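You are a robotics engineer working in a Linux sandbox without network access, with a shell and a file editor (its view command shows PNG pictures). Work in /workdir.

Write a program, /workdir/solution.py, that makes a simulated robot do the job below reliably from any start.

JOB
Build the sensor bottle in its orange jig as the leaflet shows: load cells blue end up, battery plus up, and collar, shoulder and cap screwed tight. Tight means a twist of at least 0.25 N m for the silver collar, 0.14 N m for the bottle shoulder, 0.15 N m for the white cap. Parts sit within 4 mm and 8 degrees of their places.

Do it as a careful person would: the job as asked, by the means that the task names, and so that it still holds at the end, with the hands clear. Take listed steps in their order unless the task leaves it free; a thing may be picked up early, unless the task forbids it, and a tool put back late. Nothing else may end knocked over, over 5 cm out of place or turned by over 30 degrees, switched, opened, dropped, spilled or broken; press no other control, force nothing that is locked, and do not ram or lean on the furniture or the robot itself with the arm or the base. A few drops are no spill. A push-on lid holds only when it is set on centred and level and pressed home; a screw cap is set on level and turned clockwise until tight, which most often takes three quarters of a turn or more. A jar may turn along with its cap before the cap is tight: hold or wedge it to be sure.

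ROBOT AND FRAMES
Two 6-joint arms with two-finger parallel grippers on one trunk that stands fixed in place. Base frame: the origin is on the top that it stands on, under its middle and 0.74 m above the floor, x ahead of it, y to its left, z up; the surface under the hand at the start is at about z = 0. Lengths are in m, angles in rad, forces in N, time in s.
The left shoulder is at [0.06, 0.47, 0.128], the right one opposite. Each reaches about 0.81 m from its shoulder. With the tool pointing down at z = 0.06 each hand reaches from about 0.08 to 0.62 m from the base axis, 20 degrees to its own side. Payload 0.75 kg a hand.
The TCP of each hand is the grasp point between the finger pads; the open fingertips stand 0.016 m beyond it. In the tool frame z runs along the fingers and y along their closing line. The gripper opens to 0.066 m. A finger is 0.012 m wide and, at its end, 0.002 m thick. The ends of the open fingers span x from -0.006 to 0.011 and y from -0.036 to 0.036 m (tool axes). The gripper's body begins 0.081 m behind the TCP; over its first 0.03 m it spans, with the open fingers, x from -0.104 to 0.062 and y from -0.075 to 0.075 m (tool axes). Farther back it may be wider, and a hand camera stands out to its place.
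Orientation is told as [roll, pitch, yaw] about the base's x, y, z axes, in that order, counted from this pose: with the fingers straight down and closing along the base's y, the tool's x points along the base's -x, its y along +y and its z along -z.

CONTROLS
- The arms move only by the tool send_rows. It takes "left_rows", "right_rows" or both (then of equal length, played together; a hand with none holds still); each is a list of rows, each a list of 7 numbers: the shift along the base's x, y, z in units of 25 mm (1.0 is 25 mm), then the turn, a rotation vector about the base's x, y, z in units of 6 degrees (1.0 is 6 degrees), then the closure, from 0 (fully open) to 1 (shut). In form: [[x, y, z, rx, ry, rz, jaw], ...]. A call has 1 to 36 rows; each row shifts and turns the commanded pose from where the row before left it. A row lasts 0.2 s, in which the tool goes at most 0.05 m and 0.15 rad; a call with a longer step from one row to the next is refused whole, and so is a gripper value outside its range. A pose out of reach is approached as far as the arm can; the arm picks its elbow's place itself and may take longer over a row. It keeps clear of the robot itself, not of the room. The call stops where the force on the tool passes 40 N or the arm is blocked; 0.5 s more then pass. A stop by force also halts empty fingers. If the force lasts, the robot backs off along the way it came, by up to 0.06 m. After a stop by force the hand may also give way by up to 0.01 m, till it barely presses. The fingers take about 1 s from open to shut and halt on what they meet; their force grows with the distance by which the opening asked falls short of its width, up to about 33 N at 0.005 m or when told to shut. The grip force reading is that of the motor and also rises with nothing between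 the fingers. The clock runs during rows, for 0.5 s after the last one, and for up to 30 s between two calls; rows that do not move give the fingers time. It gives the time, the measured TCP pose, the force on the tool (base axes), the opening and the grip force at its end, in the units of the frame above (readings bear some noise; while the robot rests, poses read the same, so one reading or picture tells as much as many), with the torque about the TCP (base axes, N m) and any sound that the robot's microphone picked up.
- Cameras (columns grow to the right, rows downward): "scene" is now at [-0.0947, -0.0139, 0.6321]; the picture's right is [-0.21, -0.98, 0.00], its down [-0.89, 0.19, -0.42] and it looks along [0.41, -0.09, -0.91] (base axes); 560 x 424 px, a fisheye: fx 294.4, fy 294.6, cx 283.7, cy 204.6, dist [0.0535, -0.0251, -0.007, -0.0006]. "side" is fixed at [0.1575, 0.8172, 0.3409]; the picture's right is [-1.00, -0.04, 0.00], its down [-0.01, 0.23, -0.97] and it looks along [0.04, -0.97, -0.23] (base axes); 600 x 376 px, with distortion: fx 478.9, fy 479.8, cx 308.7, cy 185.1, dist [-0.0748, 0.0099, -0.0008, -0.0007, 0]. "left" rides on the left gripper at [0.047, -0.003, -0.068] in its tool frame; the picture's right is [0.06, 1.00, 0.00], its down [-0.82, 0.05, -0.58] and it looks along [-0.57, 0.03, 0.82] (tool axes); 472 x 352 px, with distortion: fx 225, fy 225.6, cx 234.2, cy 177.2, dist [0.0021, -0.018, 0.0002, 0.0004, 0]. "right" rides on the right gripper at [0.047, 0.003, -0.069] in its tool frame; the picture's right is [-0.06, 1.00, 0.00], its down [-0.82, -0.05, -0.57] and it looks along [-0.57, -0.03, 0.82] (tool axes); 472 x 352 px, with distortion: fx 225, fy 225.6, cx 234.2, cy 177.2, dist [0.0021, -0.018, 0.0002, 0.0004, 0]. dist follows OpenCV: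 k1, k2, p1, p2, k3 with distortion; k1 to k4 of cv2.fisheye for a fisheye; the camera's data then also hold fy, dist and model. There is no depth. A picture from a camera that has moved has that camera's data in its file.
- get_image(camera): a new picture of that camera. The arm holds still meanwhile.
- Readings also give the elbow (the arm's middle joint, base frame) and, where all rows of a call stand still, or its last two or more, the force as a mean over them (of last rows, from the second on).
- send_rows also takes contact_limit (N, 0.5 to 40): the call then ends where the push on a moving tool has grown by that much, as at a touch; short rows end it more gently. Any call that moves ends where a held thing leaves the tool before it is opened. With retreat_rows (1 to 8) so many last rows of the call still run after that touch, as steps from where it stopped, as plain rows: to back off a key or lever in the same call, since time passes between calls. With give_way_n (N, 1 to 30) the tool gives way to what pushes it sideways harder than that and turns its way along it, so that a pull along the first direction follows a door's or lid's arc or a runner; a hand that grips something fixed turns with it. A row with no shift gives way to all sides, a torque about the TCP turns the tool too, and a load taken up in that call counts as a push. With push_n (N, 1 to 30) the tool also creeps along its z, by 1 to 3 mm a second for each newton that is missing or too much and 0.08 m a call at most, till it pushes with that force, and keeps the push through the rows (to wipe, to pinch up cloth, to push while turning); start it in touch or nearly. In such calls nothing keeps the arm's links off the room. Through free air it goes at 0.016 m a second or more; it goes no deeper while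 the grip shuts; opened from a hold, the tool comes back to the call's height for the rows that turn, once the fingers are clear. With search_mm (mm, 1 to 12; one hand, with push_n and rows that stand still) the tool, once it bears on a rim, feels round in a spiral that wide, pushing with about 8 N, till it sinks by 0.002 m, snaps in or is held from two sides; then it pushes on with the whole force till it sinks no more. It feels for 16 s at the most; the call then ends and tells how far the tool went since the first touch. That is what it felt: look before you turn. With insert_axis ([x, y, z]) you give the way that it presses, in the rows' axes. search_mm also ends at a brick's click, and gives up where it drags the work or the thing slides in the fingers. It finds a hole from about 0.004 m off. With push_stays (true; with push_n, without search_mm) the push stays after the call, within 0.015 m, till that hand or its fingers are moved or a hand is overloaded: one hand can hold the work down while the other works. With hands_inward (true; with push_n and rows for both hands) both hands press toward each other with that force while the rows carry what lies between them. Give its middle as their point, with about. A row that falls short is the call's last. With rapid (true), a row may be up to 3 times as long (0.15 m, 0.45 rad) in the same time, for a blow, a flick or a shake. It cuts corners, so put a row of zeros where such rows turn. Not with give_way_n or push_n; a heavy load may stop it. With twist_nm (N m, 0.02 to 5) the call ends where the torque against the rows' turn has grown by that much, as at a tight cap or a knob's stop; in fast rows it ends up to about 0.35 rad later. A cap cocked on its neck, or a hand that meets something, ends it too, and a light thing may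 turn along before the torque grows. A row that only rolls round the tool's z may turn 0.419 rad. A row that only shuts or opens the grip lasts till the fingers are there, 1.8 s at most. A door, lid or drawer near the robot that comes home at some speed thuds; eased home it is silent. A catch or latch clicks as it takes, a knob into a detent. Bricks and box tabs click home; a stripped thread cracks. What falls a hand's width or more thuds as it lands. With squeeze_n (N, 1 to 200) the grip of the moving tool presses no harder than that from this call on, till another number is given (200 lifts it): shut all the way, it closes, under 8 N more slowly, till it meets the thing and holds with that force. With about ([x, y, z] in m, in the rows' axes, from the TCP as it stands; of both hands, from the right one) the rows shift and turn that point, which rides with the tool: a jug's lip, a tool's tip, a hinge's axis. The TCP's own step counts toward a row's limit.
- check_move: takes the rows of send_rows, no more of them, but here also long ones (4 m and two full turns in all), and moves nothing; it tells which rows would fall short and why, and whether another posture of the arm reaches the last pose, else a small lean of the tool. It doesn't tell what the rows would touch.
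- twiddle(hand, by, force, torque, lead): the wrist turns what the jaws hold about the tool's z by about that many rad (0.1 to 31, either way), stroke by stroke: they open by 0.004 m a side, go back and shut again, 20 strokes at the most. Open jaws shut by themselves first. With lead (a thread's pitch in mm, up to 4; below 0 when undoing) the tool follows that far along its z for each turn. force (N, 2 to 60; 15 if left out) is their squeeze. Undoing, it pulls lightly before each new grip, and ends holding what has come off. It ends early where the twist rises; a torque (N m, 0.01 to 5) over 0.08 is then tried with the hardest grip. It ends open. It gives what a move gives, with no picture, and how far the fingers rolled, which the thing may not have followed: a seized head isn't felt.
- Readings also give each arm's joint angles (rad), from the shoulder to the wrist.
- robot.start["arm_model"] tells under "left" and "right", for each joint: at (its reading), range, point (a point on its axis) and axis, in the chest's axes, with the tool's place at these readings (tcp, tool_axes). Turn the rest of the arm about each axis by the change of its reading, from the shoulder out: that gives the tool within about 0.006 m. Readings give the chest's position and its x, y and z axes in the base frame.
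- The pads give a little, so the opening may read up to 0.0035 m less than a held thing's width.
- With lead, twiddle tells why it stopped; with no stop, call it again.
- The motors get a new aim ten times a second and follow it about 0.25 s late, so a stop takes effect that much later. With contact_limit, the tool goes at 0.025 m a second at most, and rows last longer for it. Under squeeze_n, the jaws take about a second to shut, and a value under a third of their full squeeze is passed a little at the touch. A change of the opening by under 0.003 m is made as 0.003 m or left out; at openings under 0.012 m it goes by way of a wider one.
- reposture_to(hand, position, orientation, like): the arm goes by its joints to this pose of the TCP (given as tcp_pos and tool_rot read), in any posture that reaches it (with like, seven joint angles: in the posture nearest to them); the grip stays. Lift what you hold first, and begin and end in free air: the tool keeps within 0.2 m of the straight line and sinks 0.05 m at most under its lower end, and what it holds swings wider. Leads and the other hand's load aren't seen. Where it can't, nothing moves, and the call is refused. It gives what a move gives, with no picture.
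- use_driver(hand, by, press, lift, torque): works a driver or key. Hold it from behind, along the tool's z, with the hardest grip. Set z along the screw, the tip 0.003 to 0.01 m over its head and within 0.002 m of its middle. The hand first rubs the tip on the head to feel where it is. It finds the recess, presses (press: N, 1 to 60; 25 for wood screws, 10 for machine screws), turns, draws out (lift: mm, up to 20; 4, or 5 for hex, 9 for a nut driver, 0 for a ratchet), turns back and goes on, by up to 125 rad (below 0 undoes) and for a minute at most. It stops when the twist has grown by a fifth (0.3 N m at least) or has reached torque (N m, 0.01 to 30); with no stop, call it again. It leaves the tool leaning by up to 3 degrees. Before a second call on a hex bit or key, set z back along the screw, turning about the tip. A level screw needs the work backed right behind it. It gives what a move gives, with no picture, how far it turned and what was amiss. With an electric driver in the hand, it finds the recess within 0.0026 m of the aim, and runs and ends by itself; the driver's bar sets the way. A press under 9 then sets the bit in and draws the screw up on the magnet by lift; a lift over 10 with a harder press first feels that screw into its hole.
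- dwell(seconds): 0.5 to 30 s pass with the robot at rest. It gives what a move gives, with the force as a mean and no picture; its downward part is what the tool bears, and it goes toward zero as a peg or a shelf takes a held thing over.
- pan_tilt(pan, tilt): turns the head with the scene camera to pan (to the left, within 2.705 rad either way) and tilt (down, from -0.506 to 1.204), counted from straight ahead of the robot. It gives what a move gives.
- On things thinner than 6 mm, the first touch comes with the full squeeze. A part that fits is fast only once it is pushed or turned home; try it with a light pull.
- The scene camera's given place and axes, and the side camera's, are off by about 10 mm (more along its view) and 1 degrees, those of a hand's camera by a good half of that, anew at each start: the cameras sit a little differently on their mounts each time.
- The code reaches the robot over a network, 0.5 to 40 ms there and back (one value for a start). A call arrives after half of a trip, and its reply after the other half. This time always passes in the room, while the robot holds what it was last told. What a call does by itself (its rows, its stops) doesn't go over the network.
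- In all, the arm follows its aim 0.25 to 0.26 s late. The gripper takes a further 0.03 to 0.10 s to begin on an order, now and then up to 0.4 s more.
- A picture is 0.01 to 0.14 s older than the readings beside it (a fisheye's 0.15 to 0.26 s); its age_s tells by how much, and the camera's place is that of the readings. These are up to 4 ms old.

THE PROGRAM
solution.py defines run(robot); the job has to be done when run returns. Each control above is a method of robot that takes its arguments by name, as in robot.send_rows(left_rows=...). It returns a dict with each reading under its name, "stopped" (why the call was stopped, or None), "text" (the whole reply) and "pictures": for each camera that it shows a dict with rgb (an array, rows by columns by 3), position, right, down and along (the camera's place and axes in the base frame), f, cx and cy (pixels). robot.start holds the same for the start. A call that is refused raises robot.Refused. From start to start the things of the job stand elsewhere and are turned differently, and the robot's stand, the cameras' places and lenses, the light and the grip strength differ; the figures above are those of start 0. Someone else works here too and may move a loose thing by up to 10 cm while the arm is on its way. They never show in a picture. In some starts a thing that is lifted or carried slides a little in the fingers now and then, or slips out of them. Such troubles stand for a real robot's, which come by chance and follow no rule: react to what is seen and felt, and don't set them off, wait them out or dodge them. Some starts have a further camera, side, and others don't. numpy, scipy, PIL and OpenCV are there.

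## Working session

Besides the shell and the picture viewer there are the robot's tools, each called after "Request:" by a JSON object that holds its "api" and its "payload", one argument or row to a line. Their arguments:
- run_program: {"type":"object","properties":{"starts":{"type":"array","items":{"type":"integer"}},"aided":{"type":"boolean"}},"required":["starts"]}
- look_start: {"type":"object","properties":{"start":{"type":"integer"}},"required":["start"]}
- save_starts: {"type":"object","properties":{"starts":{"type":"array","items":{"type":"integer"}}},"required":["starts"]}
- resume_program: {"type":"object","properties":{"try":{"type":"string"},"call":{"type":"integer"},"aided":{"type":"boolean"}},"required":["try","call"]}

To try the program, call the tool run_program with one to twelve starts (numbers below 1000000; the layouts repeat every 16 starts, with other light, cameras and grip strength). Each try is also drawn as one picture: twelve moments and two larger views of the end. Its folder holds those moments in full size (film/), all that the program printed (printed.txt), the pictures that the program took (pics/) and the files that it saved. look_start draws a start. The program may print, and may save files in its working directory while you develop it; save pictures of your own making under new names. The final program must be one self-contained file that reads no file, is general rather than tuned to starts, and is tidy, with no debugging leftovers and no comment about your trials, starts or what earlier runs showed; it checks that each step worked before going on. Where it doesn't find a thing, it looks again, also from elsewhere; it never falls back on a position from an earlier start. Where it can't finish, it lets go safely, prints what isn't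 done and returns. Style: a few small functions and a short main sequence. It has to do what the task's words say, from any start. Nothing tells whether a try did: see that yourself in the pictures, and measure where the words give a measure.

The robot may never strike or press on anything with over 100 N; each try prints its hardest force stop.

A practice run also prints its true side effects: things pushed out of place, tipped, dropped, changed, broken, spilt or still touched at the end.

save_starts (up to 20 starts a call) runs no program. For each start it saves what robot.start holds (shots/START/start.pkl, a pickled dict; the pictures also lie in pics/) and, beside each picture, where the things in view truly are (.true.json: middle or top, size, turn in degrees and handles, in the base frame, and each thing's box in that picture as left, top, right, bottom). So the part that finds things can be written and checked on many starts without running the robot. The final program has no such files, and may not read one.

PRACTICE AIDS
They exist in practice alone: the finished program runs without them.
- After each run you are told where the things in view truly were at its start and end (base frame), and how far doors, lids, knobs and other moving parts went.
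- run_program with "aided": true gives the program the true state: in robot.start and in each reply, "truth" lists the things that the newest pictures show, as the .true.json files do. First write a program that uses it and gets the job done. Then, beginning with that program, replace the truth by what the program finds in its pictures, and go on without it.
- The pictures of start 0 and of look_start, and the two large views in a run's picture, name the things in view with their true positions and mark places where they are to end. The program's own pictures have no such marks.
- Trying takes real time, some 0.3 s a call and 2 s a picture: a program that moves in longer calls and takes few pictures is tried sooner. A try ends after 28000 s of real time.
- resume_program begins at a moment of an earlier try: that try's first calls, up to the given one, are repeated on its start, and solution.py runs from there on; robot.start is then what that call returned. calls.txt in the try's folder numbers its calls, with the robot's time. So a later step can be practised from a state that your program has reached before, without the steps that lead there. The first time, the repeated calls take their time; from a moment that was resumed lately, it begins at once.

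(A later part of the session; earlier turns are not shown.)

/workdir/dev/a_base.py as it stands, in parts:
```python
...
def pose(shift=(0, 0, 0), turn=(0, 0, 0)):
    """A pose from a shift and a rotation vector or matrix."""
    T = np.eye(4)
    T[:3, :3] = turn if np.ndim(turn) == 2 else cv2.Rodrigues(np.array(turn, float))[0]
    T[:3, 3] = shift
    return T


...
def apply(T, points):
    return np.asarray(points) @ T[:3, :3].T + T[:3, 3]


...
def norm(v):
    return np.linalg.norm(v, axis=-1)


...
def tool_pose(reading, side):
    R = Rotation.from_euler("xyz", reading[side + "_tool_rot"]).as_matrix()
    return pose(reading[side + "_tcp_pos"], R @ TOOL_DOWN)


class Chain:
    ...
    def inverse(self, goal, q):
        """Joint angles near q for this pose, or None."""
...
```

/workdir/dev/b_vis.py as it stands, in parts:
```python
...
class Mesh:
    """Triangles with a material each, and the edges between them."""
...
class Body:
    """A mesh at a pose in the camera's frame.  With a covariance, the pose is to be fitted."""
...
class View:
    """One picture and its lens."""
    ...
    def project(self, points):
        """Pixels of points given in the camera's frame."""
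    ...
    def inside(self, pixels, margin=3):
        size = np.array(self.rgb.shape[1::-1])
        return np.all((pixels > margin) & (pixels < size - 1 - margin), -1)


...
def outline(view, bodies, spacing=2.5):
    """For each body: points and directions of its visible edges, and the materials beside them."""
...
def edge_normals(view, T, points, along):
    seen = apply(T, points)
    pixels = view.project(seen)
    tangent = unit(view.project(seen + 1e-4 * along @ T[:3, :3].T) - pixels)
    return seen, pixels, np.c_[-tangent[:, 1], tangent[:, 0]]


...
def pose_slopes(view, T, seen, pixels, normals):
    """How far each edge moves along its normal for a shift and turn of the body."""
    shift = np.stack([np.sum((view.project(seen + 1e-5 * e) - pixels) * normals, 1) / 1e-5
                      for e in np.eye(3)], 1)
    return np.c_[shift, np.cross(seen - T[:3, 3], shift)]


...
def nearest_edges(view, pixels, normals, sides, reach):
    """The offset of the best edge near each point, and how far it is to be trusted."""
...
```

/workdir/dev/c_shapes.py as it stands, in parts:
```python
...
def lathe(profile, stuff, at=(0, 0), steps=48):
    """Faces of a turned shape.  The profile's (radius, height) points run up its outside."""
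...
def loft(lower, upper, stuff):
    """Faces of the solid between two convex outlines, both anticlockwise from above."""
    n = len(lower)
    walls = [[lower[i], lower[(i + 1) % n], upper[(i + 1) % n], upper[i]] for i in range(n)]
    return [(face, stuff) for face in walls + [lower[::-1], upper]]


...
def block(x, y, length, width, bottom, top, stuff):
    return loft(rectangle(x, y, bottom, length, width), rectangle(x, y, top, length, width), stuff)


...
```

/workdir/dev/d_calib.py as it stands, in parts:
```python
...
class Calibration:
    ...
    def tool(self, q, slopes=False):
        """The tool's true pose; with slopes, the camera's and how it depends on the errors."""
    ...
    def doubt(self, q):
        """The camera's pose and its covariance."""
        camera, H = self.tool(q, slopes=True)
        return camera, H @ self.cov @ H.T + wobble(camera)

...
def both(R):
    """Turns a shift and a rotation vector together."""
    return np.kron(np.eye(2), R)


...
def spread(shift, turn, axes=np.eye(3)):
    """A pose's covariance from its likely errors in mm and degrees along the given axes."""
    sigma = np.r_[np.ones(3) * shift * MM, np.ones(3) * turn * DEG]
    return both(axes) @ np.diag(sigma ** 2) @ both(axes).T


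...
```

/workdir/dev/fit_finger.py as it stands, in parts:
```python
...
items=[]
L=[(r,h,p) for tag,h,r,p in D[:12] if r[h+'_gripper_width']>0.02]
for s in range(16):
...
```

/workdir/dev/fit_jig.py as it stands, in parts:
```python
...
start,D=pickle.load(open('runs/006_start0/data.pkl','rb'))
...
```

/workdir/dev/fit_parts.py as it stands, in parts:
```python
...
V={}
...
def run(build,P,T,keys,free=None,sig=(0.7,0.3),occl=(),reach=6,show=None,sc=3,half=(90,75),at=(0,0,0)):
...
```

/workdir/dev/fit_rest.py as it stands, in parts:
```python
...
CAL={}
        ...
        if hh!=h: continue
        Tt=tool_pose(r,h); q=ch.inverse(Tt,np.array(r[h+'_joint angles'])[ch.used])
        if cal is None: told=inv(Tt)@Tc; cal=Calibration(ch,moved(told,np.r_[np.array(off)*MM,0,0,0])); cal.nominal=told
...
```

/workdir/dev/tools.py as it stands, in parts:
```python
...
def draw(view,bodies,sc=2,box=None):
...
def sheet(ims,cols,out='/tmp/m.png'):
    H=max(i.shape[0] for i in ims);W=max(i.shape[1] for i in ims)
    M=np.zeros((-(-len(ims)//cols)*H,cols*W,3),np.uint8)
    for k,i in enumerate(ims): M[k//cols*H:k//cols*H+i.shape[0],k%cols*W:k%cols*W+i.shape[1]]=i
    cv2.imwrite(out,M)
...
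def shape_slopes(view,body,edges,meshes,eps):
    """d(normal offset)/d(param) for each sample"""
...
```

View /tmp/m.png

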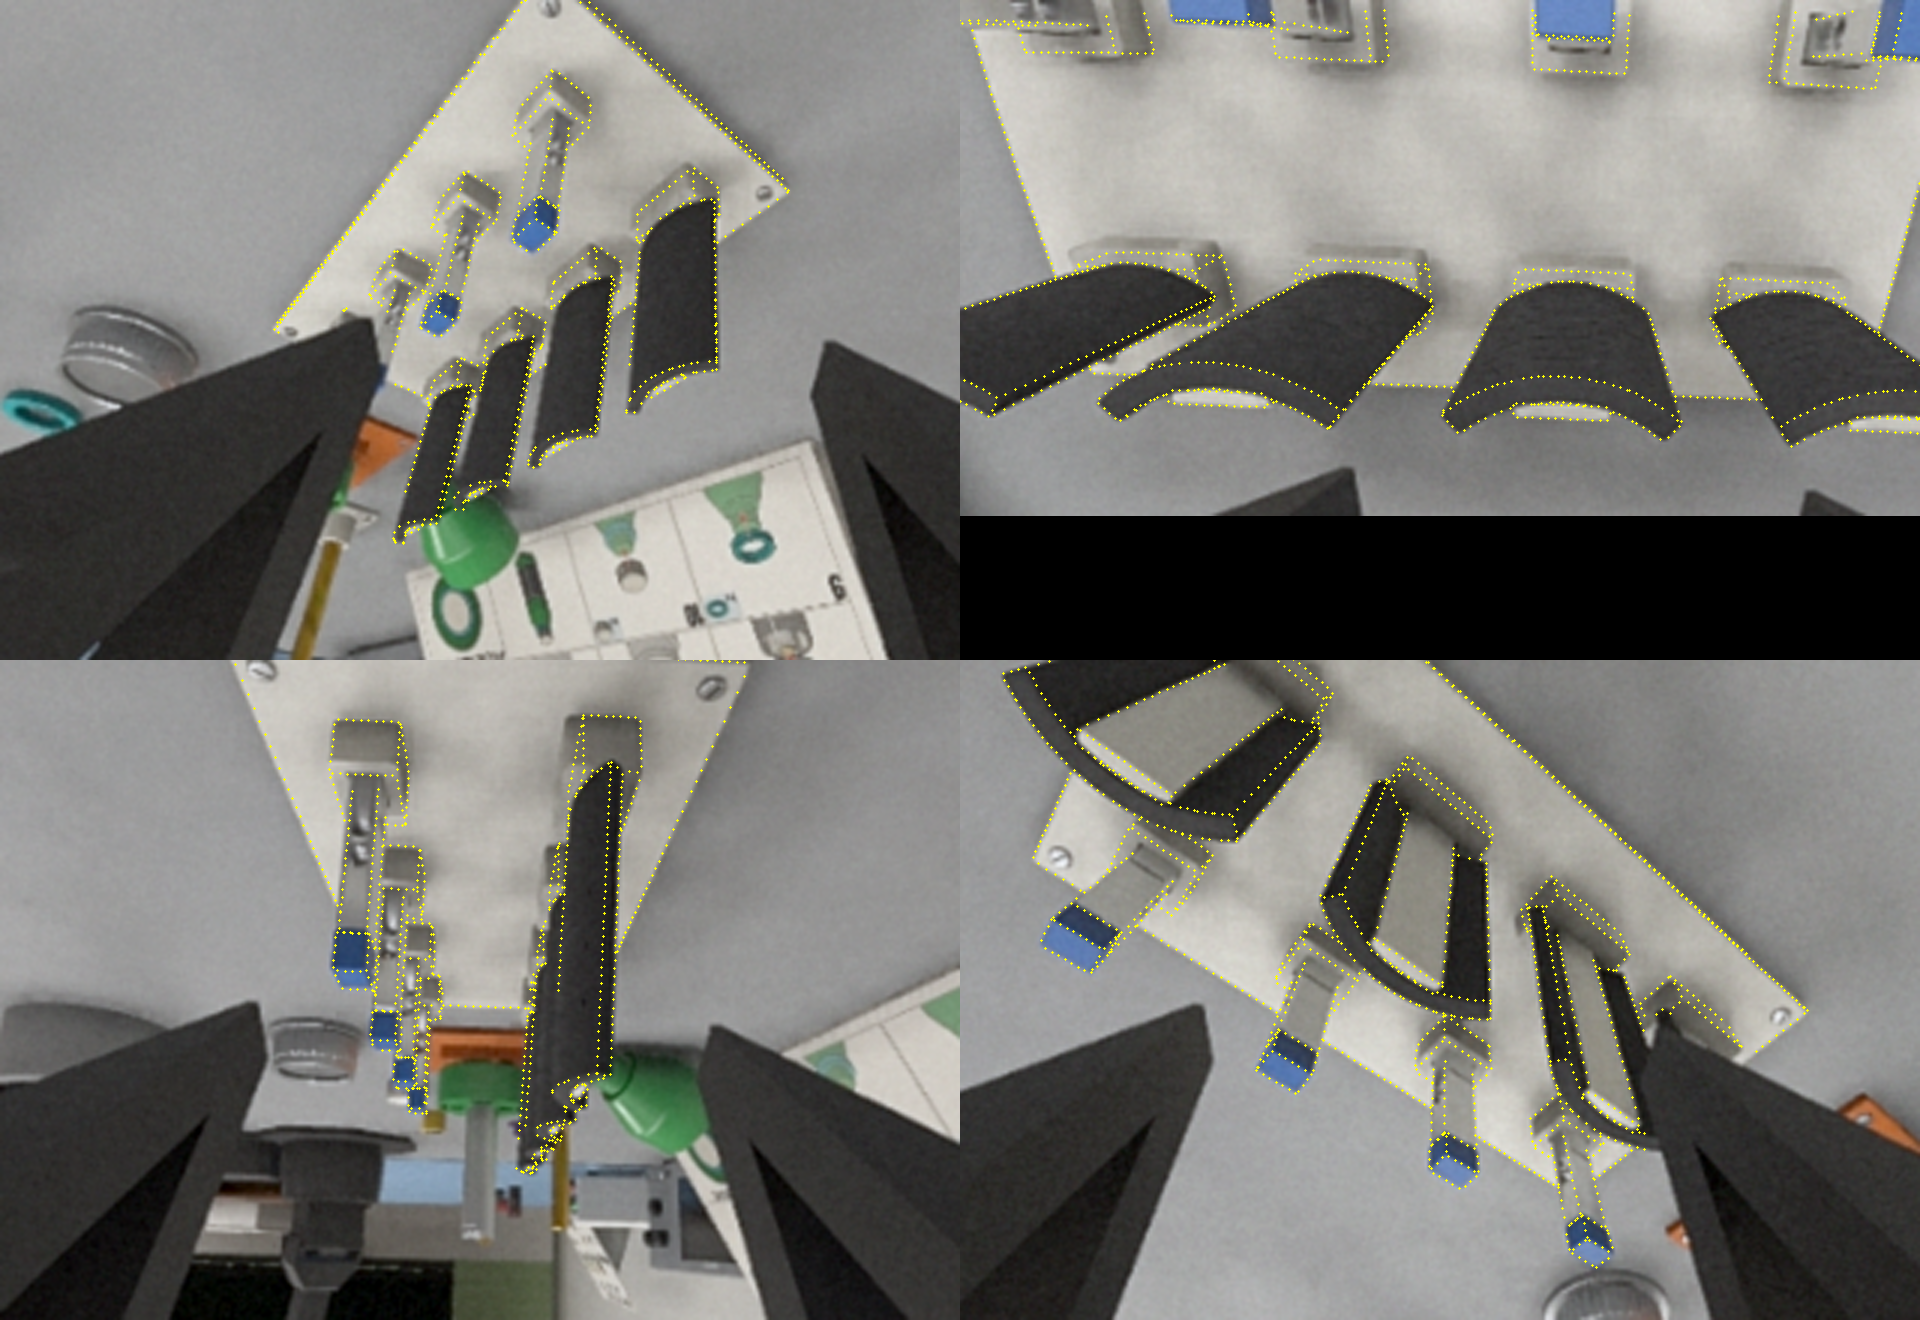

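```bash
cd /workdir; cat > dev/fit_round.py <<'E'
exec(open('/workdir/dev/fit_parts.py').read().split("if __name__")[0])
def vis(T,dmax=0.2):
    out=[]
    for k,v in V.items():
        p=apply(inv(v.T),T[:3,3]+[0,0,0.005])
        if 0.05<p[2] and norm(p)<dmax and v.inside(v.project(p),20) and v.project(p)[1]<200: out.append(k)
    return out
O=[(jm,S)]
ims=[]
def go(name,build,P,T,dmax,show=None,**kw):
    keys=[k for k in vis(T,dmax) if not(name=='ring' and (k>'004/052'))]; print(name,keys)
    d=[norm(V[k].T[:3,3]-T[:3,3]) for k in keys]
    o=run(build,P,T,keys,occl=O,show=list(np.argsort(d)[:2]),half=(65,55),sc=3.5,**kw); ims.extend(o)
go('collar',lambda P:lathe([(0,0),(P['rf'],0),(P['rf'],P['hf']),(P['rk'],P['hf']),(P['rk'],P['hk']),(P['rb'],P['hk']),(P['rb'],29),(P['ri'],29),(P['ri'],P['hi']),(0,P['hi'])],'metal'),dict(rf=30,hf=3,rk=24.5,hk=22,rb=25,ri=22.5,hi=25),pose([0.147,0.007,0]),0.24,reach=4,at=(0,0,14))
go('board',lambda P:lathe([(0,0),(P['rf'],0),(P['rf'],P['hf']),(P['ro'],P['hf']),(P['ro'],13),(P['ri'],13),(P['ri'],P['hi']),(0,P['hi'])],'purple'),dict(rf=22,hf=2,ro=15.5,ri=12.7,hi=2),pose([0.304,-0.31,0]),0.26,reach=4,at=(0,0,6))
go('battery',lambda P:lathe([(0,0),(P['r'],0),(P['r'],P['h']),(P['ri'],P['h']),(0,P['h'])],['yellow']*3+['metal']),dict(r=12,h=20.5,ri=9.5),pose([0.205,-0.256,0]),0.3,reach=4,at=(0,0,10))
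go('ring',lambda P:lathe([(P['ri'],0),(P['r'],0),(P['r'],P['h']),(P['ri'],P['h']),(P['ri'],0)],'teal'),dict(r=21,h=9,ri=14),pose([0.118,-0.112,0]),0.26,reach=4)
go('cap',lambda P:lathe([(0,0),(P['r'],0),(P['r'],P['h']),(0,P['h'])],'white'),dict(r=16.5,h=17),pose([0.192,-0.125,0]),0.22,reach=4,at=(0,0,8))
go('weight',lambda P:lathe([(0,6),(P['r'],6),(P['r'],P['h']),(0,P['h'])],'brass')+block(0,0,P['a'],P['a'],0,P['ph'],'white')+lathe([(P['sr'],5),(P['sr'],P['sh']),(P['si'],P['sh']),(P['si'],5)],'white'),dict(r=7,h=117,a=42,ph=5,sr=11,si=8,sh=27),pose([0.32,-0.125,0]),0.27,reach=5,at=(0,0,40))
def sh(P): return lathe([(0,25),(P['ri'],25),(P['ri'],0),(P['r'],0),(P['r'],P['h1']),(P['r2'],P['h2']),(P['rn'],P['h2']),(P['rn'],79),(0,79)],'green')
P=dict(ri=28,r=31,h1=28,r2=17,h2=62,rn=12.5)
ax=np.array([np.cos(66*DEG+np.pi/2),np.sin(66*DEG+np.pi/2),0])
best=None
for az in range(0,360,10):
    T=pose([0.362,-0.014,0.025],pose(turn=Z*az*DEG)[:3,:3]@pose(turn=Y*109*DEG)[:3,:3])@pose([0,0,-0.0395])
    v=V['004/009']; b=Body(Mesh(sh(P)),inv(v.T)@T,spread(2,5)); fit(v,[b,Body(fm,inv(v.mount))],reach=0)
    if best is None or b.match>best[0]: best=(b.match,v.T@b.T,az)
print(best)
go('shoulder',sh,P,best[1],0.25,reach=5,sig=(1.5,2),at=(0,0,40))
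sheet(ims,4)
E
time python3 dev/fit_round.py | cut -c1-200 | grep -v "^sd"
```

```text
Traceback (most recent call last):
  File "/workdir/dev/fit_round.py", line 1, in <module>
    exec(open('/workdir/dev/fit_parts.py').read().split("if __name__")[0])
    ~~~~^^^^^^^^^^^^^^^^^^^^^^^^^^^^^^^^^^^^^^^^^^^^^^^^^^^^^^^^^^^^^^^^^^
  File "<string>", line 1
    exec(open('/workdir/dev/fit_jig.py').read().split("
                                                      ^
SyntaxError: unterminated string literal (detected at line 1)

real	0m0.061s
user	0m0.051s
sys	0m0.015s
```

View /tmp/m.png

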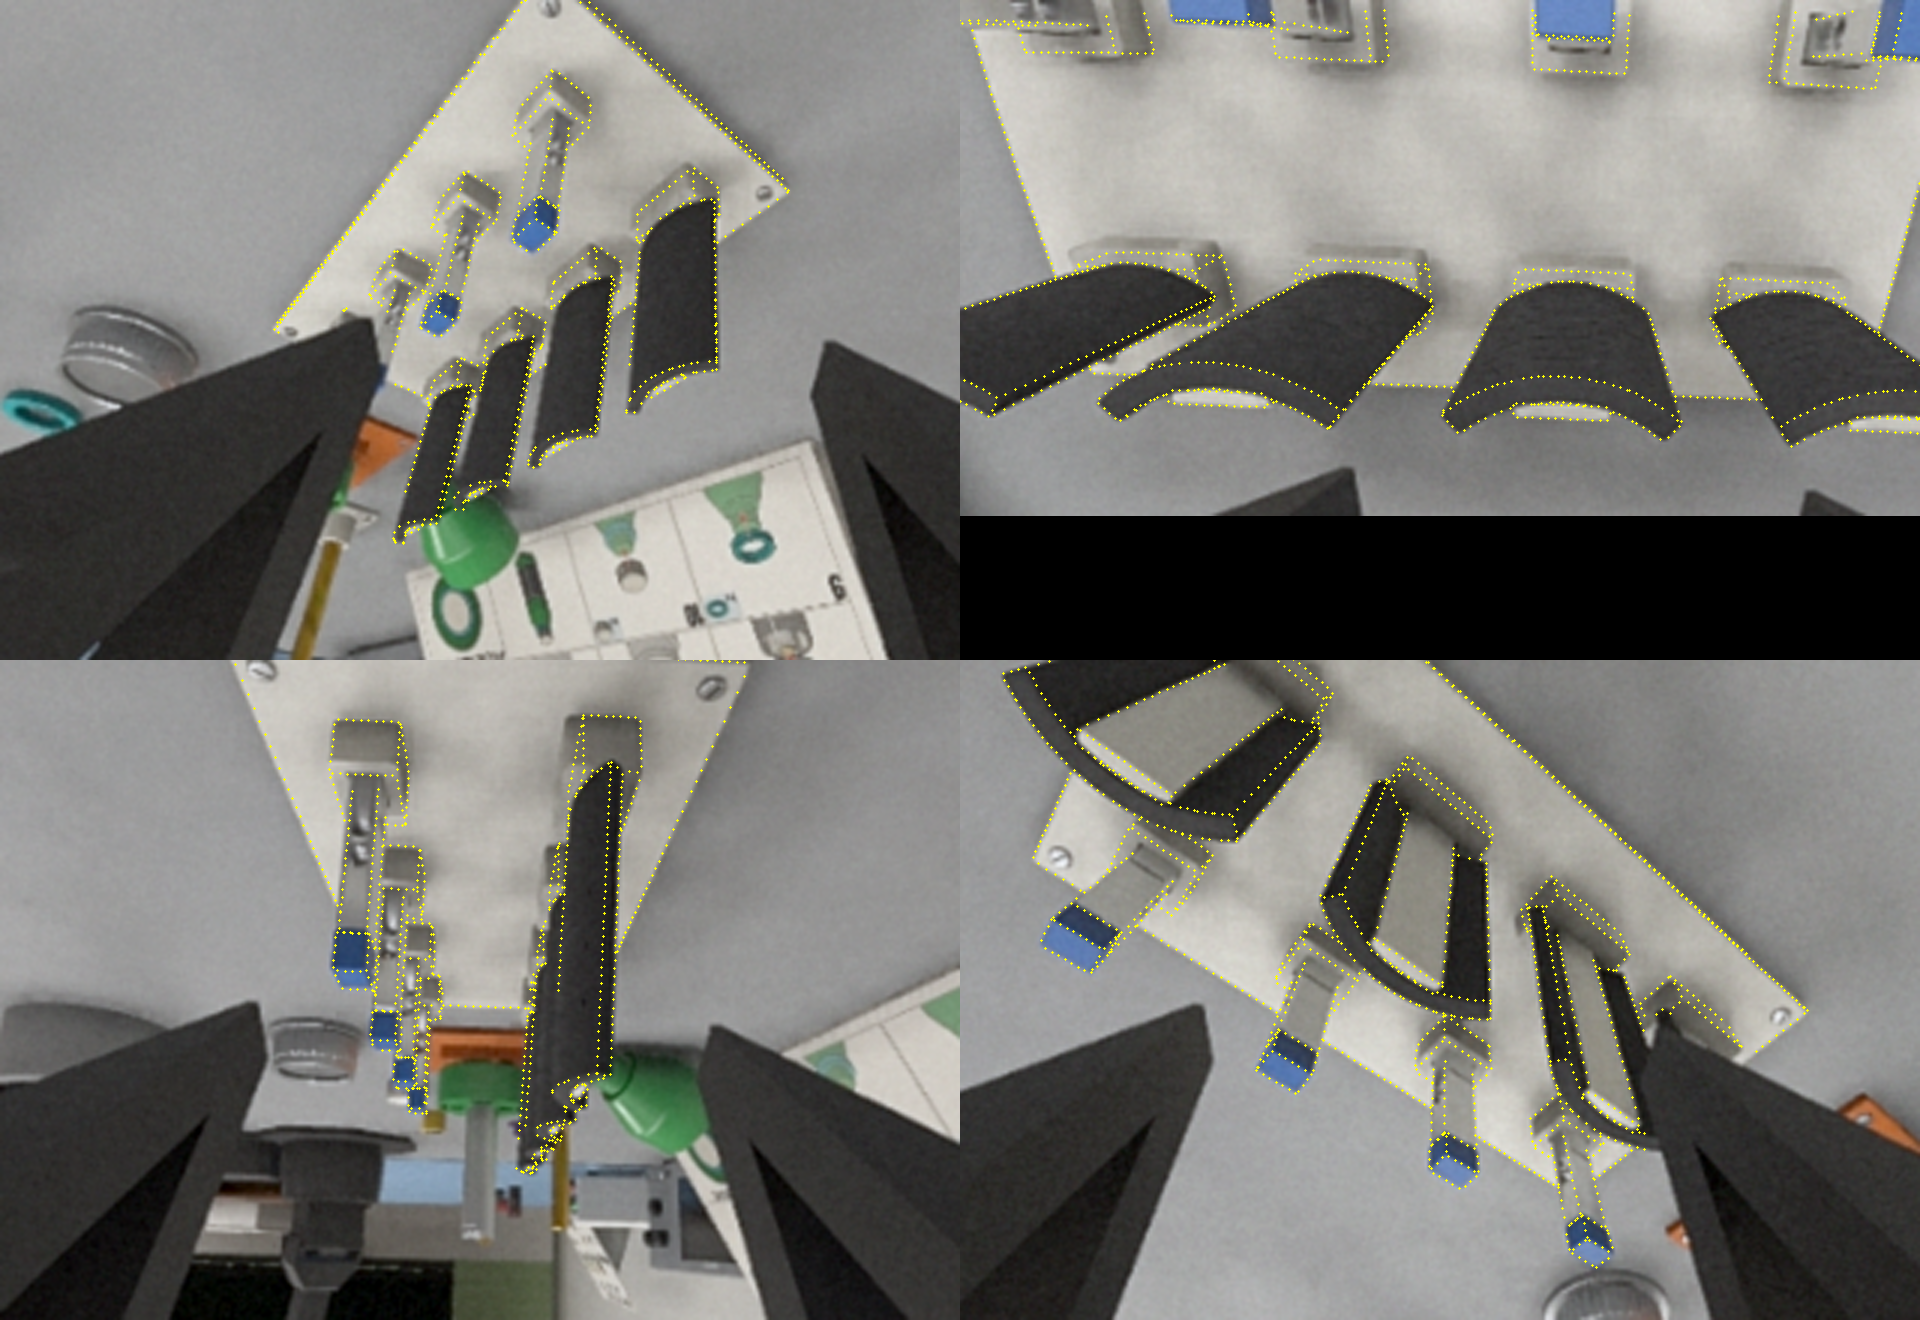

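```bash
cd /workdir; sed -i '1s/.*/exec(open("\/workdir\/dev\/fit_parts.py").read().rsplit("if __name__",1)[0])/' dev/fit_round.py; time python3 dev/fit_round.py | cut -c1-200 | grep -v "^sd"
```

```text
collar ['004/017', '004/019', '004/047', '004/057', '004/059', '006/095']
rms 0.372 rf=30.76 hf=5.11 rk=25.11 hk=22.10 rb=25.00 ri=22.54 hi=25.17
[0.77 0.75 0.81 0.77 0.64 0.8 ]
board ['004/030', '004/033', '004/037', '006/005', '006/007', '006/009', '006/012', '006/014', '006/016']
rms 0.301 rf=22.45 hf=1.55 ro=15.29 ri=12.69 hi=1.84
[0.99 1.   1.   1.   0.73 0.87 0.97 0.97 1.  ]
battery ['004/037', '004/040']
rms 0.246 r=12.22 h=21.15 ri=9.74
[1.   0.99]
ring ['004/040', '004/044', '004/047', '004/051']
rms 0.336 r=21.25 h=7.90 ri=14.31
[0.   0.91 1.   0.86]
cap ['004/040', '004/044', '004/047', '004/051', '004/054']
rms 0.326 r=17.42 h=15.91
[0.71 0.92 0.85 0.91 0.93]
weight ['004/004', '004/007', '004/023', '004/025', '004/044', '004/047', '006/051', '006/056']
rms 0.261 r=7.07 h=115.17 a=44.43 ph=0.76 sr=12.22 si=8.74 sh=24.53
[0.93 0.95 0.93 1.   0.88 0.   0.96 0.99]
(np.float64(0.9615384615384616), array([[ 0.3 , -0.37, -0.88,  0.4 ],
       [-0.11, -0.93,  0.35, -0.03],
       [-0.95, -0.01, -0.32,  0.04],
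       [ 0.  ,  0.  ,  0.  ,  1.  ]]), 160)
shoulder ['004/009', '004/015', '004/017', '004/019', '006/056', '006/082', '006/092', '006/124', '006/131', '006/145', '006/147']
rms 0.296 ri=30.16 r=30.54 h1=29.52 r2=17.36 h2=58.19 rn=12.88
[1.   0.89 0.94 0.91 0.97 0.91 0.99 0.92 0.99 0.96 0.98]
real	0m10.285s
user	0m15.345s
sys	0m0.788s
```

```bash
cd /workdir; cat > dev/fit_finger2.py <<'E'
__name__='x'
exec(open('/workdir/dev/fit_rest.py').read())
from scipy.optimize import least_squares
def build(P,w):
    def sec(z,xa,xb,yi,yo): return [(xa,w/2+yi,z),(xb,w/2+yi,z),(xb,w/2+yo,z),(xa,w/2+yo,z)]
    f=loft(sec(-26,P['xa1'],P['xb1'],P['yi1'],P['yo1']),sec(P['zt'],P['xa0'],P['xb0'],P['yi0'],P['yo0']),'finger')
    return f+[([(x,-y,z) for x,y,z in face[::-1]],m) for face,m in f]
P=dict(xa0=-2,xb0=8.5,yi0=0,yo0=1.5,xa1=-14.5,xb1=19,yi1=2.3,yo1=15,zt=16)
def occ(w):
    f=block(0,w/2+20,66,34,-55,-24,'finger')
    return Mesh(f+[([(x,-y,z) for x,y,z in face[::-1]],m) for face,m in f])
def Q(h,r):
    ch=CAL[h].chain; return ch.inverse(tool_pose(r,h),np.array(r[h+'_joint angles'])[ch.used])
G={'right':[],'left':[],'side':[]}
for tag,h,r,p in D[:15]:
    v=View(p)
    if tag=='jaw': G[h].append((v,inv(CAL[h].mount),round(r[h+'_gripper_width']*1000,1)))
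    else: G['side'].append((v,inv(CAL['right'].doubt(Q('right',r))[0])@CAL['left'].tool(Q('left',r)),round(r['left_gripper_width']*1000,1)))
names=list(P); dl={g:np.zeros(6) for g in G}
for it,reach in enumerate((6,5,4,3,3,2,2,1.5,1.5)):
    n=len(names); H=np.zeros((n+18,n+18)); g=np.zeros(n+18); H[:n,:n]=np.eye(n)/4; H[n-1,n-1]=1e4; ims=[]
    for k,(gn,L) in enumerate(G.items()):
        sl=slice(n+6*k,n+6*k+6); W=np.linalg.inv(spread(1.0 if gn=='side' else [0.7,0.7,2.5],0.3)); H[sl,sl]+=W; g[sl]-=W@dl[gn]
        for v,T,w in L:
            T=T@pose(dl[gn][:3],dl[gn][3:]); b=Body(Mesh(build(P,w)),T,spread(1,1)); B=[b,Body(occ(w),T)]
            e=outline(v,B)[0]; keep=e[2][:,0]!=e[2][:,1]; e=[a[keep] for a in e]
            seen,px,nn=edge_normals(v,T,e[0],e[1]); f,wt=nearest_edges(v,px,nn,e[2],reach); wt=wt*np.clip(1-(f/reach)**2,0,1)**2
            J=np.zeros((len(f),n+18)); J[:,:n]=shape_slopes(v,b,e,[Mesh(build({**P,a:P[a]+.05},w)) for a in names],.05)
            J[:,sl]=pose_slopes(v,T,seen,px,nn)@both(T[:3,:3])
            H+=J.T*wt@J; g+=J.T@(wt*f)
            if it==8: print(gn,w,np.sqrt(np.sum(wt*f*f)/wt.sum()).round(2),wt.mean().round(2)); ims.append(draw(v,B,3,(130,60,380,240)))
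    d=np.linalg.solve(H,g)
    for a,x in zip(names,d): P[a]+=x
    for k,gn in enumerate(G): dl[gn]+=d[n+6*k:n+6*k+6]
print({k:round(x,2) for k,x in P.items()},np.sqrt(np.diag(np.linalg.inv(H)))[:n]); print({k:x*1000 for k,x in dl.items()})
sheet([ims[3],ims[12],ims[13],ims[14]],2)
E
python3 dev/fit_finger2.py
```

```text
right 66.0 0.11 0.91
right 46.1 0.14 0.88
right 26.0 0.13 0.95
right 10.0 0.16 0.98
right 0.0 0.37 0.38
right 66.0 0.12 0.91
left 66.0 0.1 0.9
left 46.1 0.14 0.86
left 26.0 0.16 0.88
left 10.0 0.14 0.98
left 0.0 0.41 0.17
left 66.0 0.1 0.9
side 33.0 0.44 0.73
side 33.0 0.41 0.79
side 33.0 0.25 0.91
{'xa0': np.float64(-1.61), 'xb0': np.float64(8.39), 'yi0': np.float64(-0.1), 'yo0': np.float64(1.38), 'xa1': np.float64(-17.39), 'xb1': np.float64(16.51), 'yi1': np.float64(4.31), 'yo1': np.float64(20.31), 'zt': np.float64(16.0)} [0.42 0.42 0.04 0.15 0.45 0.43 0.07 0.3  0.01]
{'right': array([-0.  , -0.06, -1.96, -1.85, -0.28, -7.85]), 'left': array([ 0.33, -0.13, -2.25,  1.33, -1.73,  0.51]), 'side': array([-0.68,  0.65,  1.37,  0.18, -0.64,  2.37])}
```

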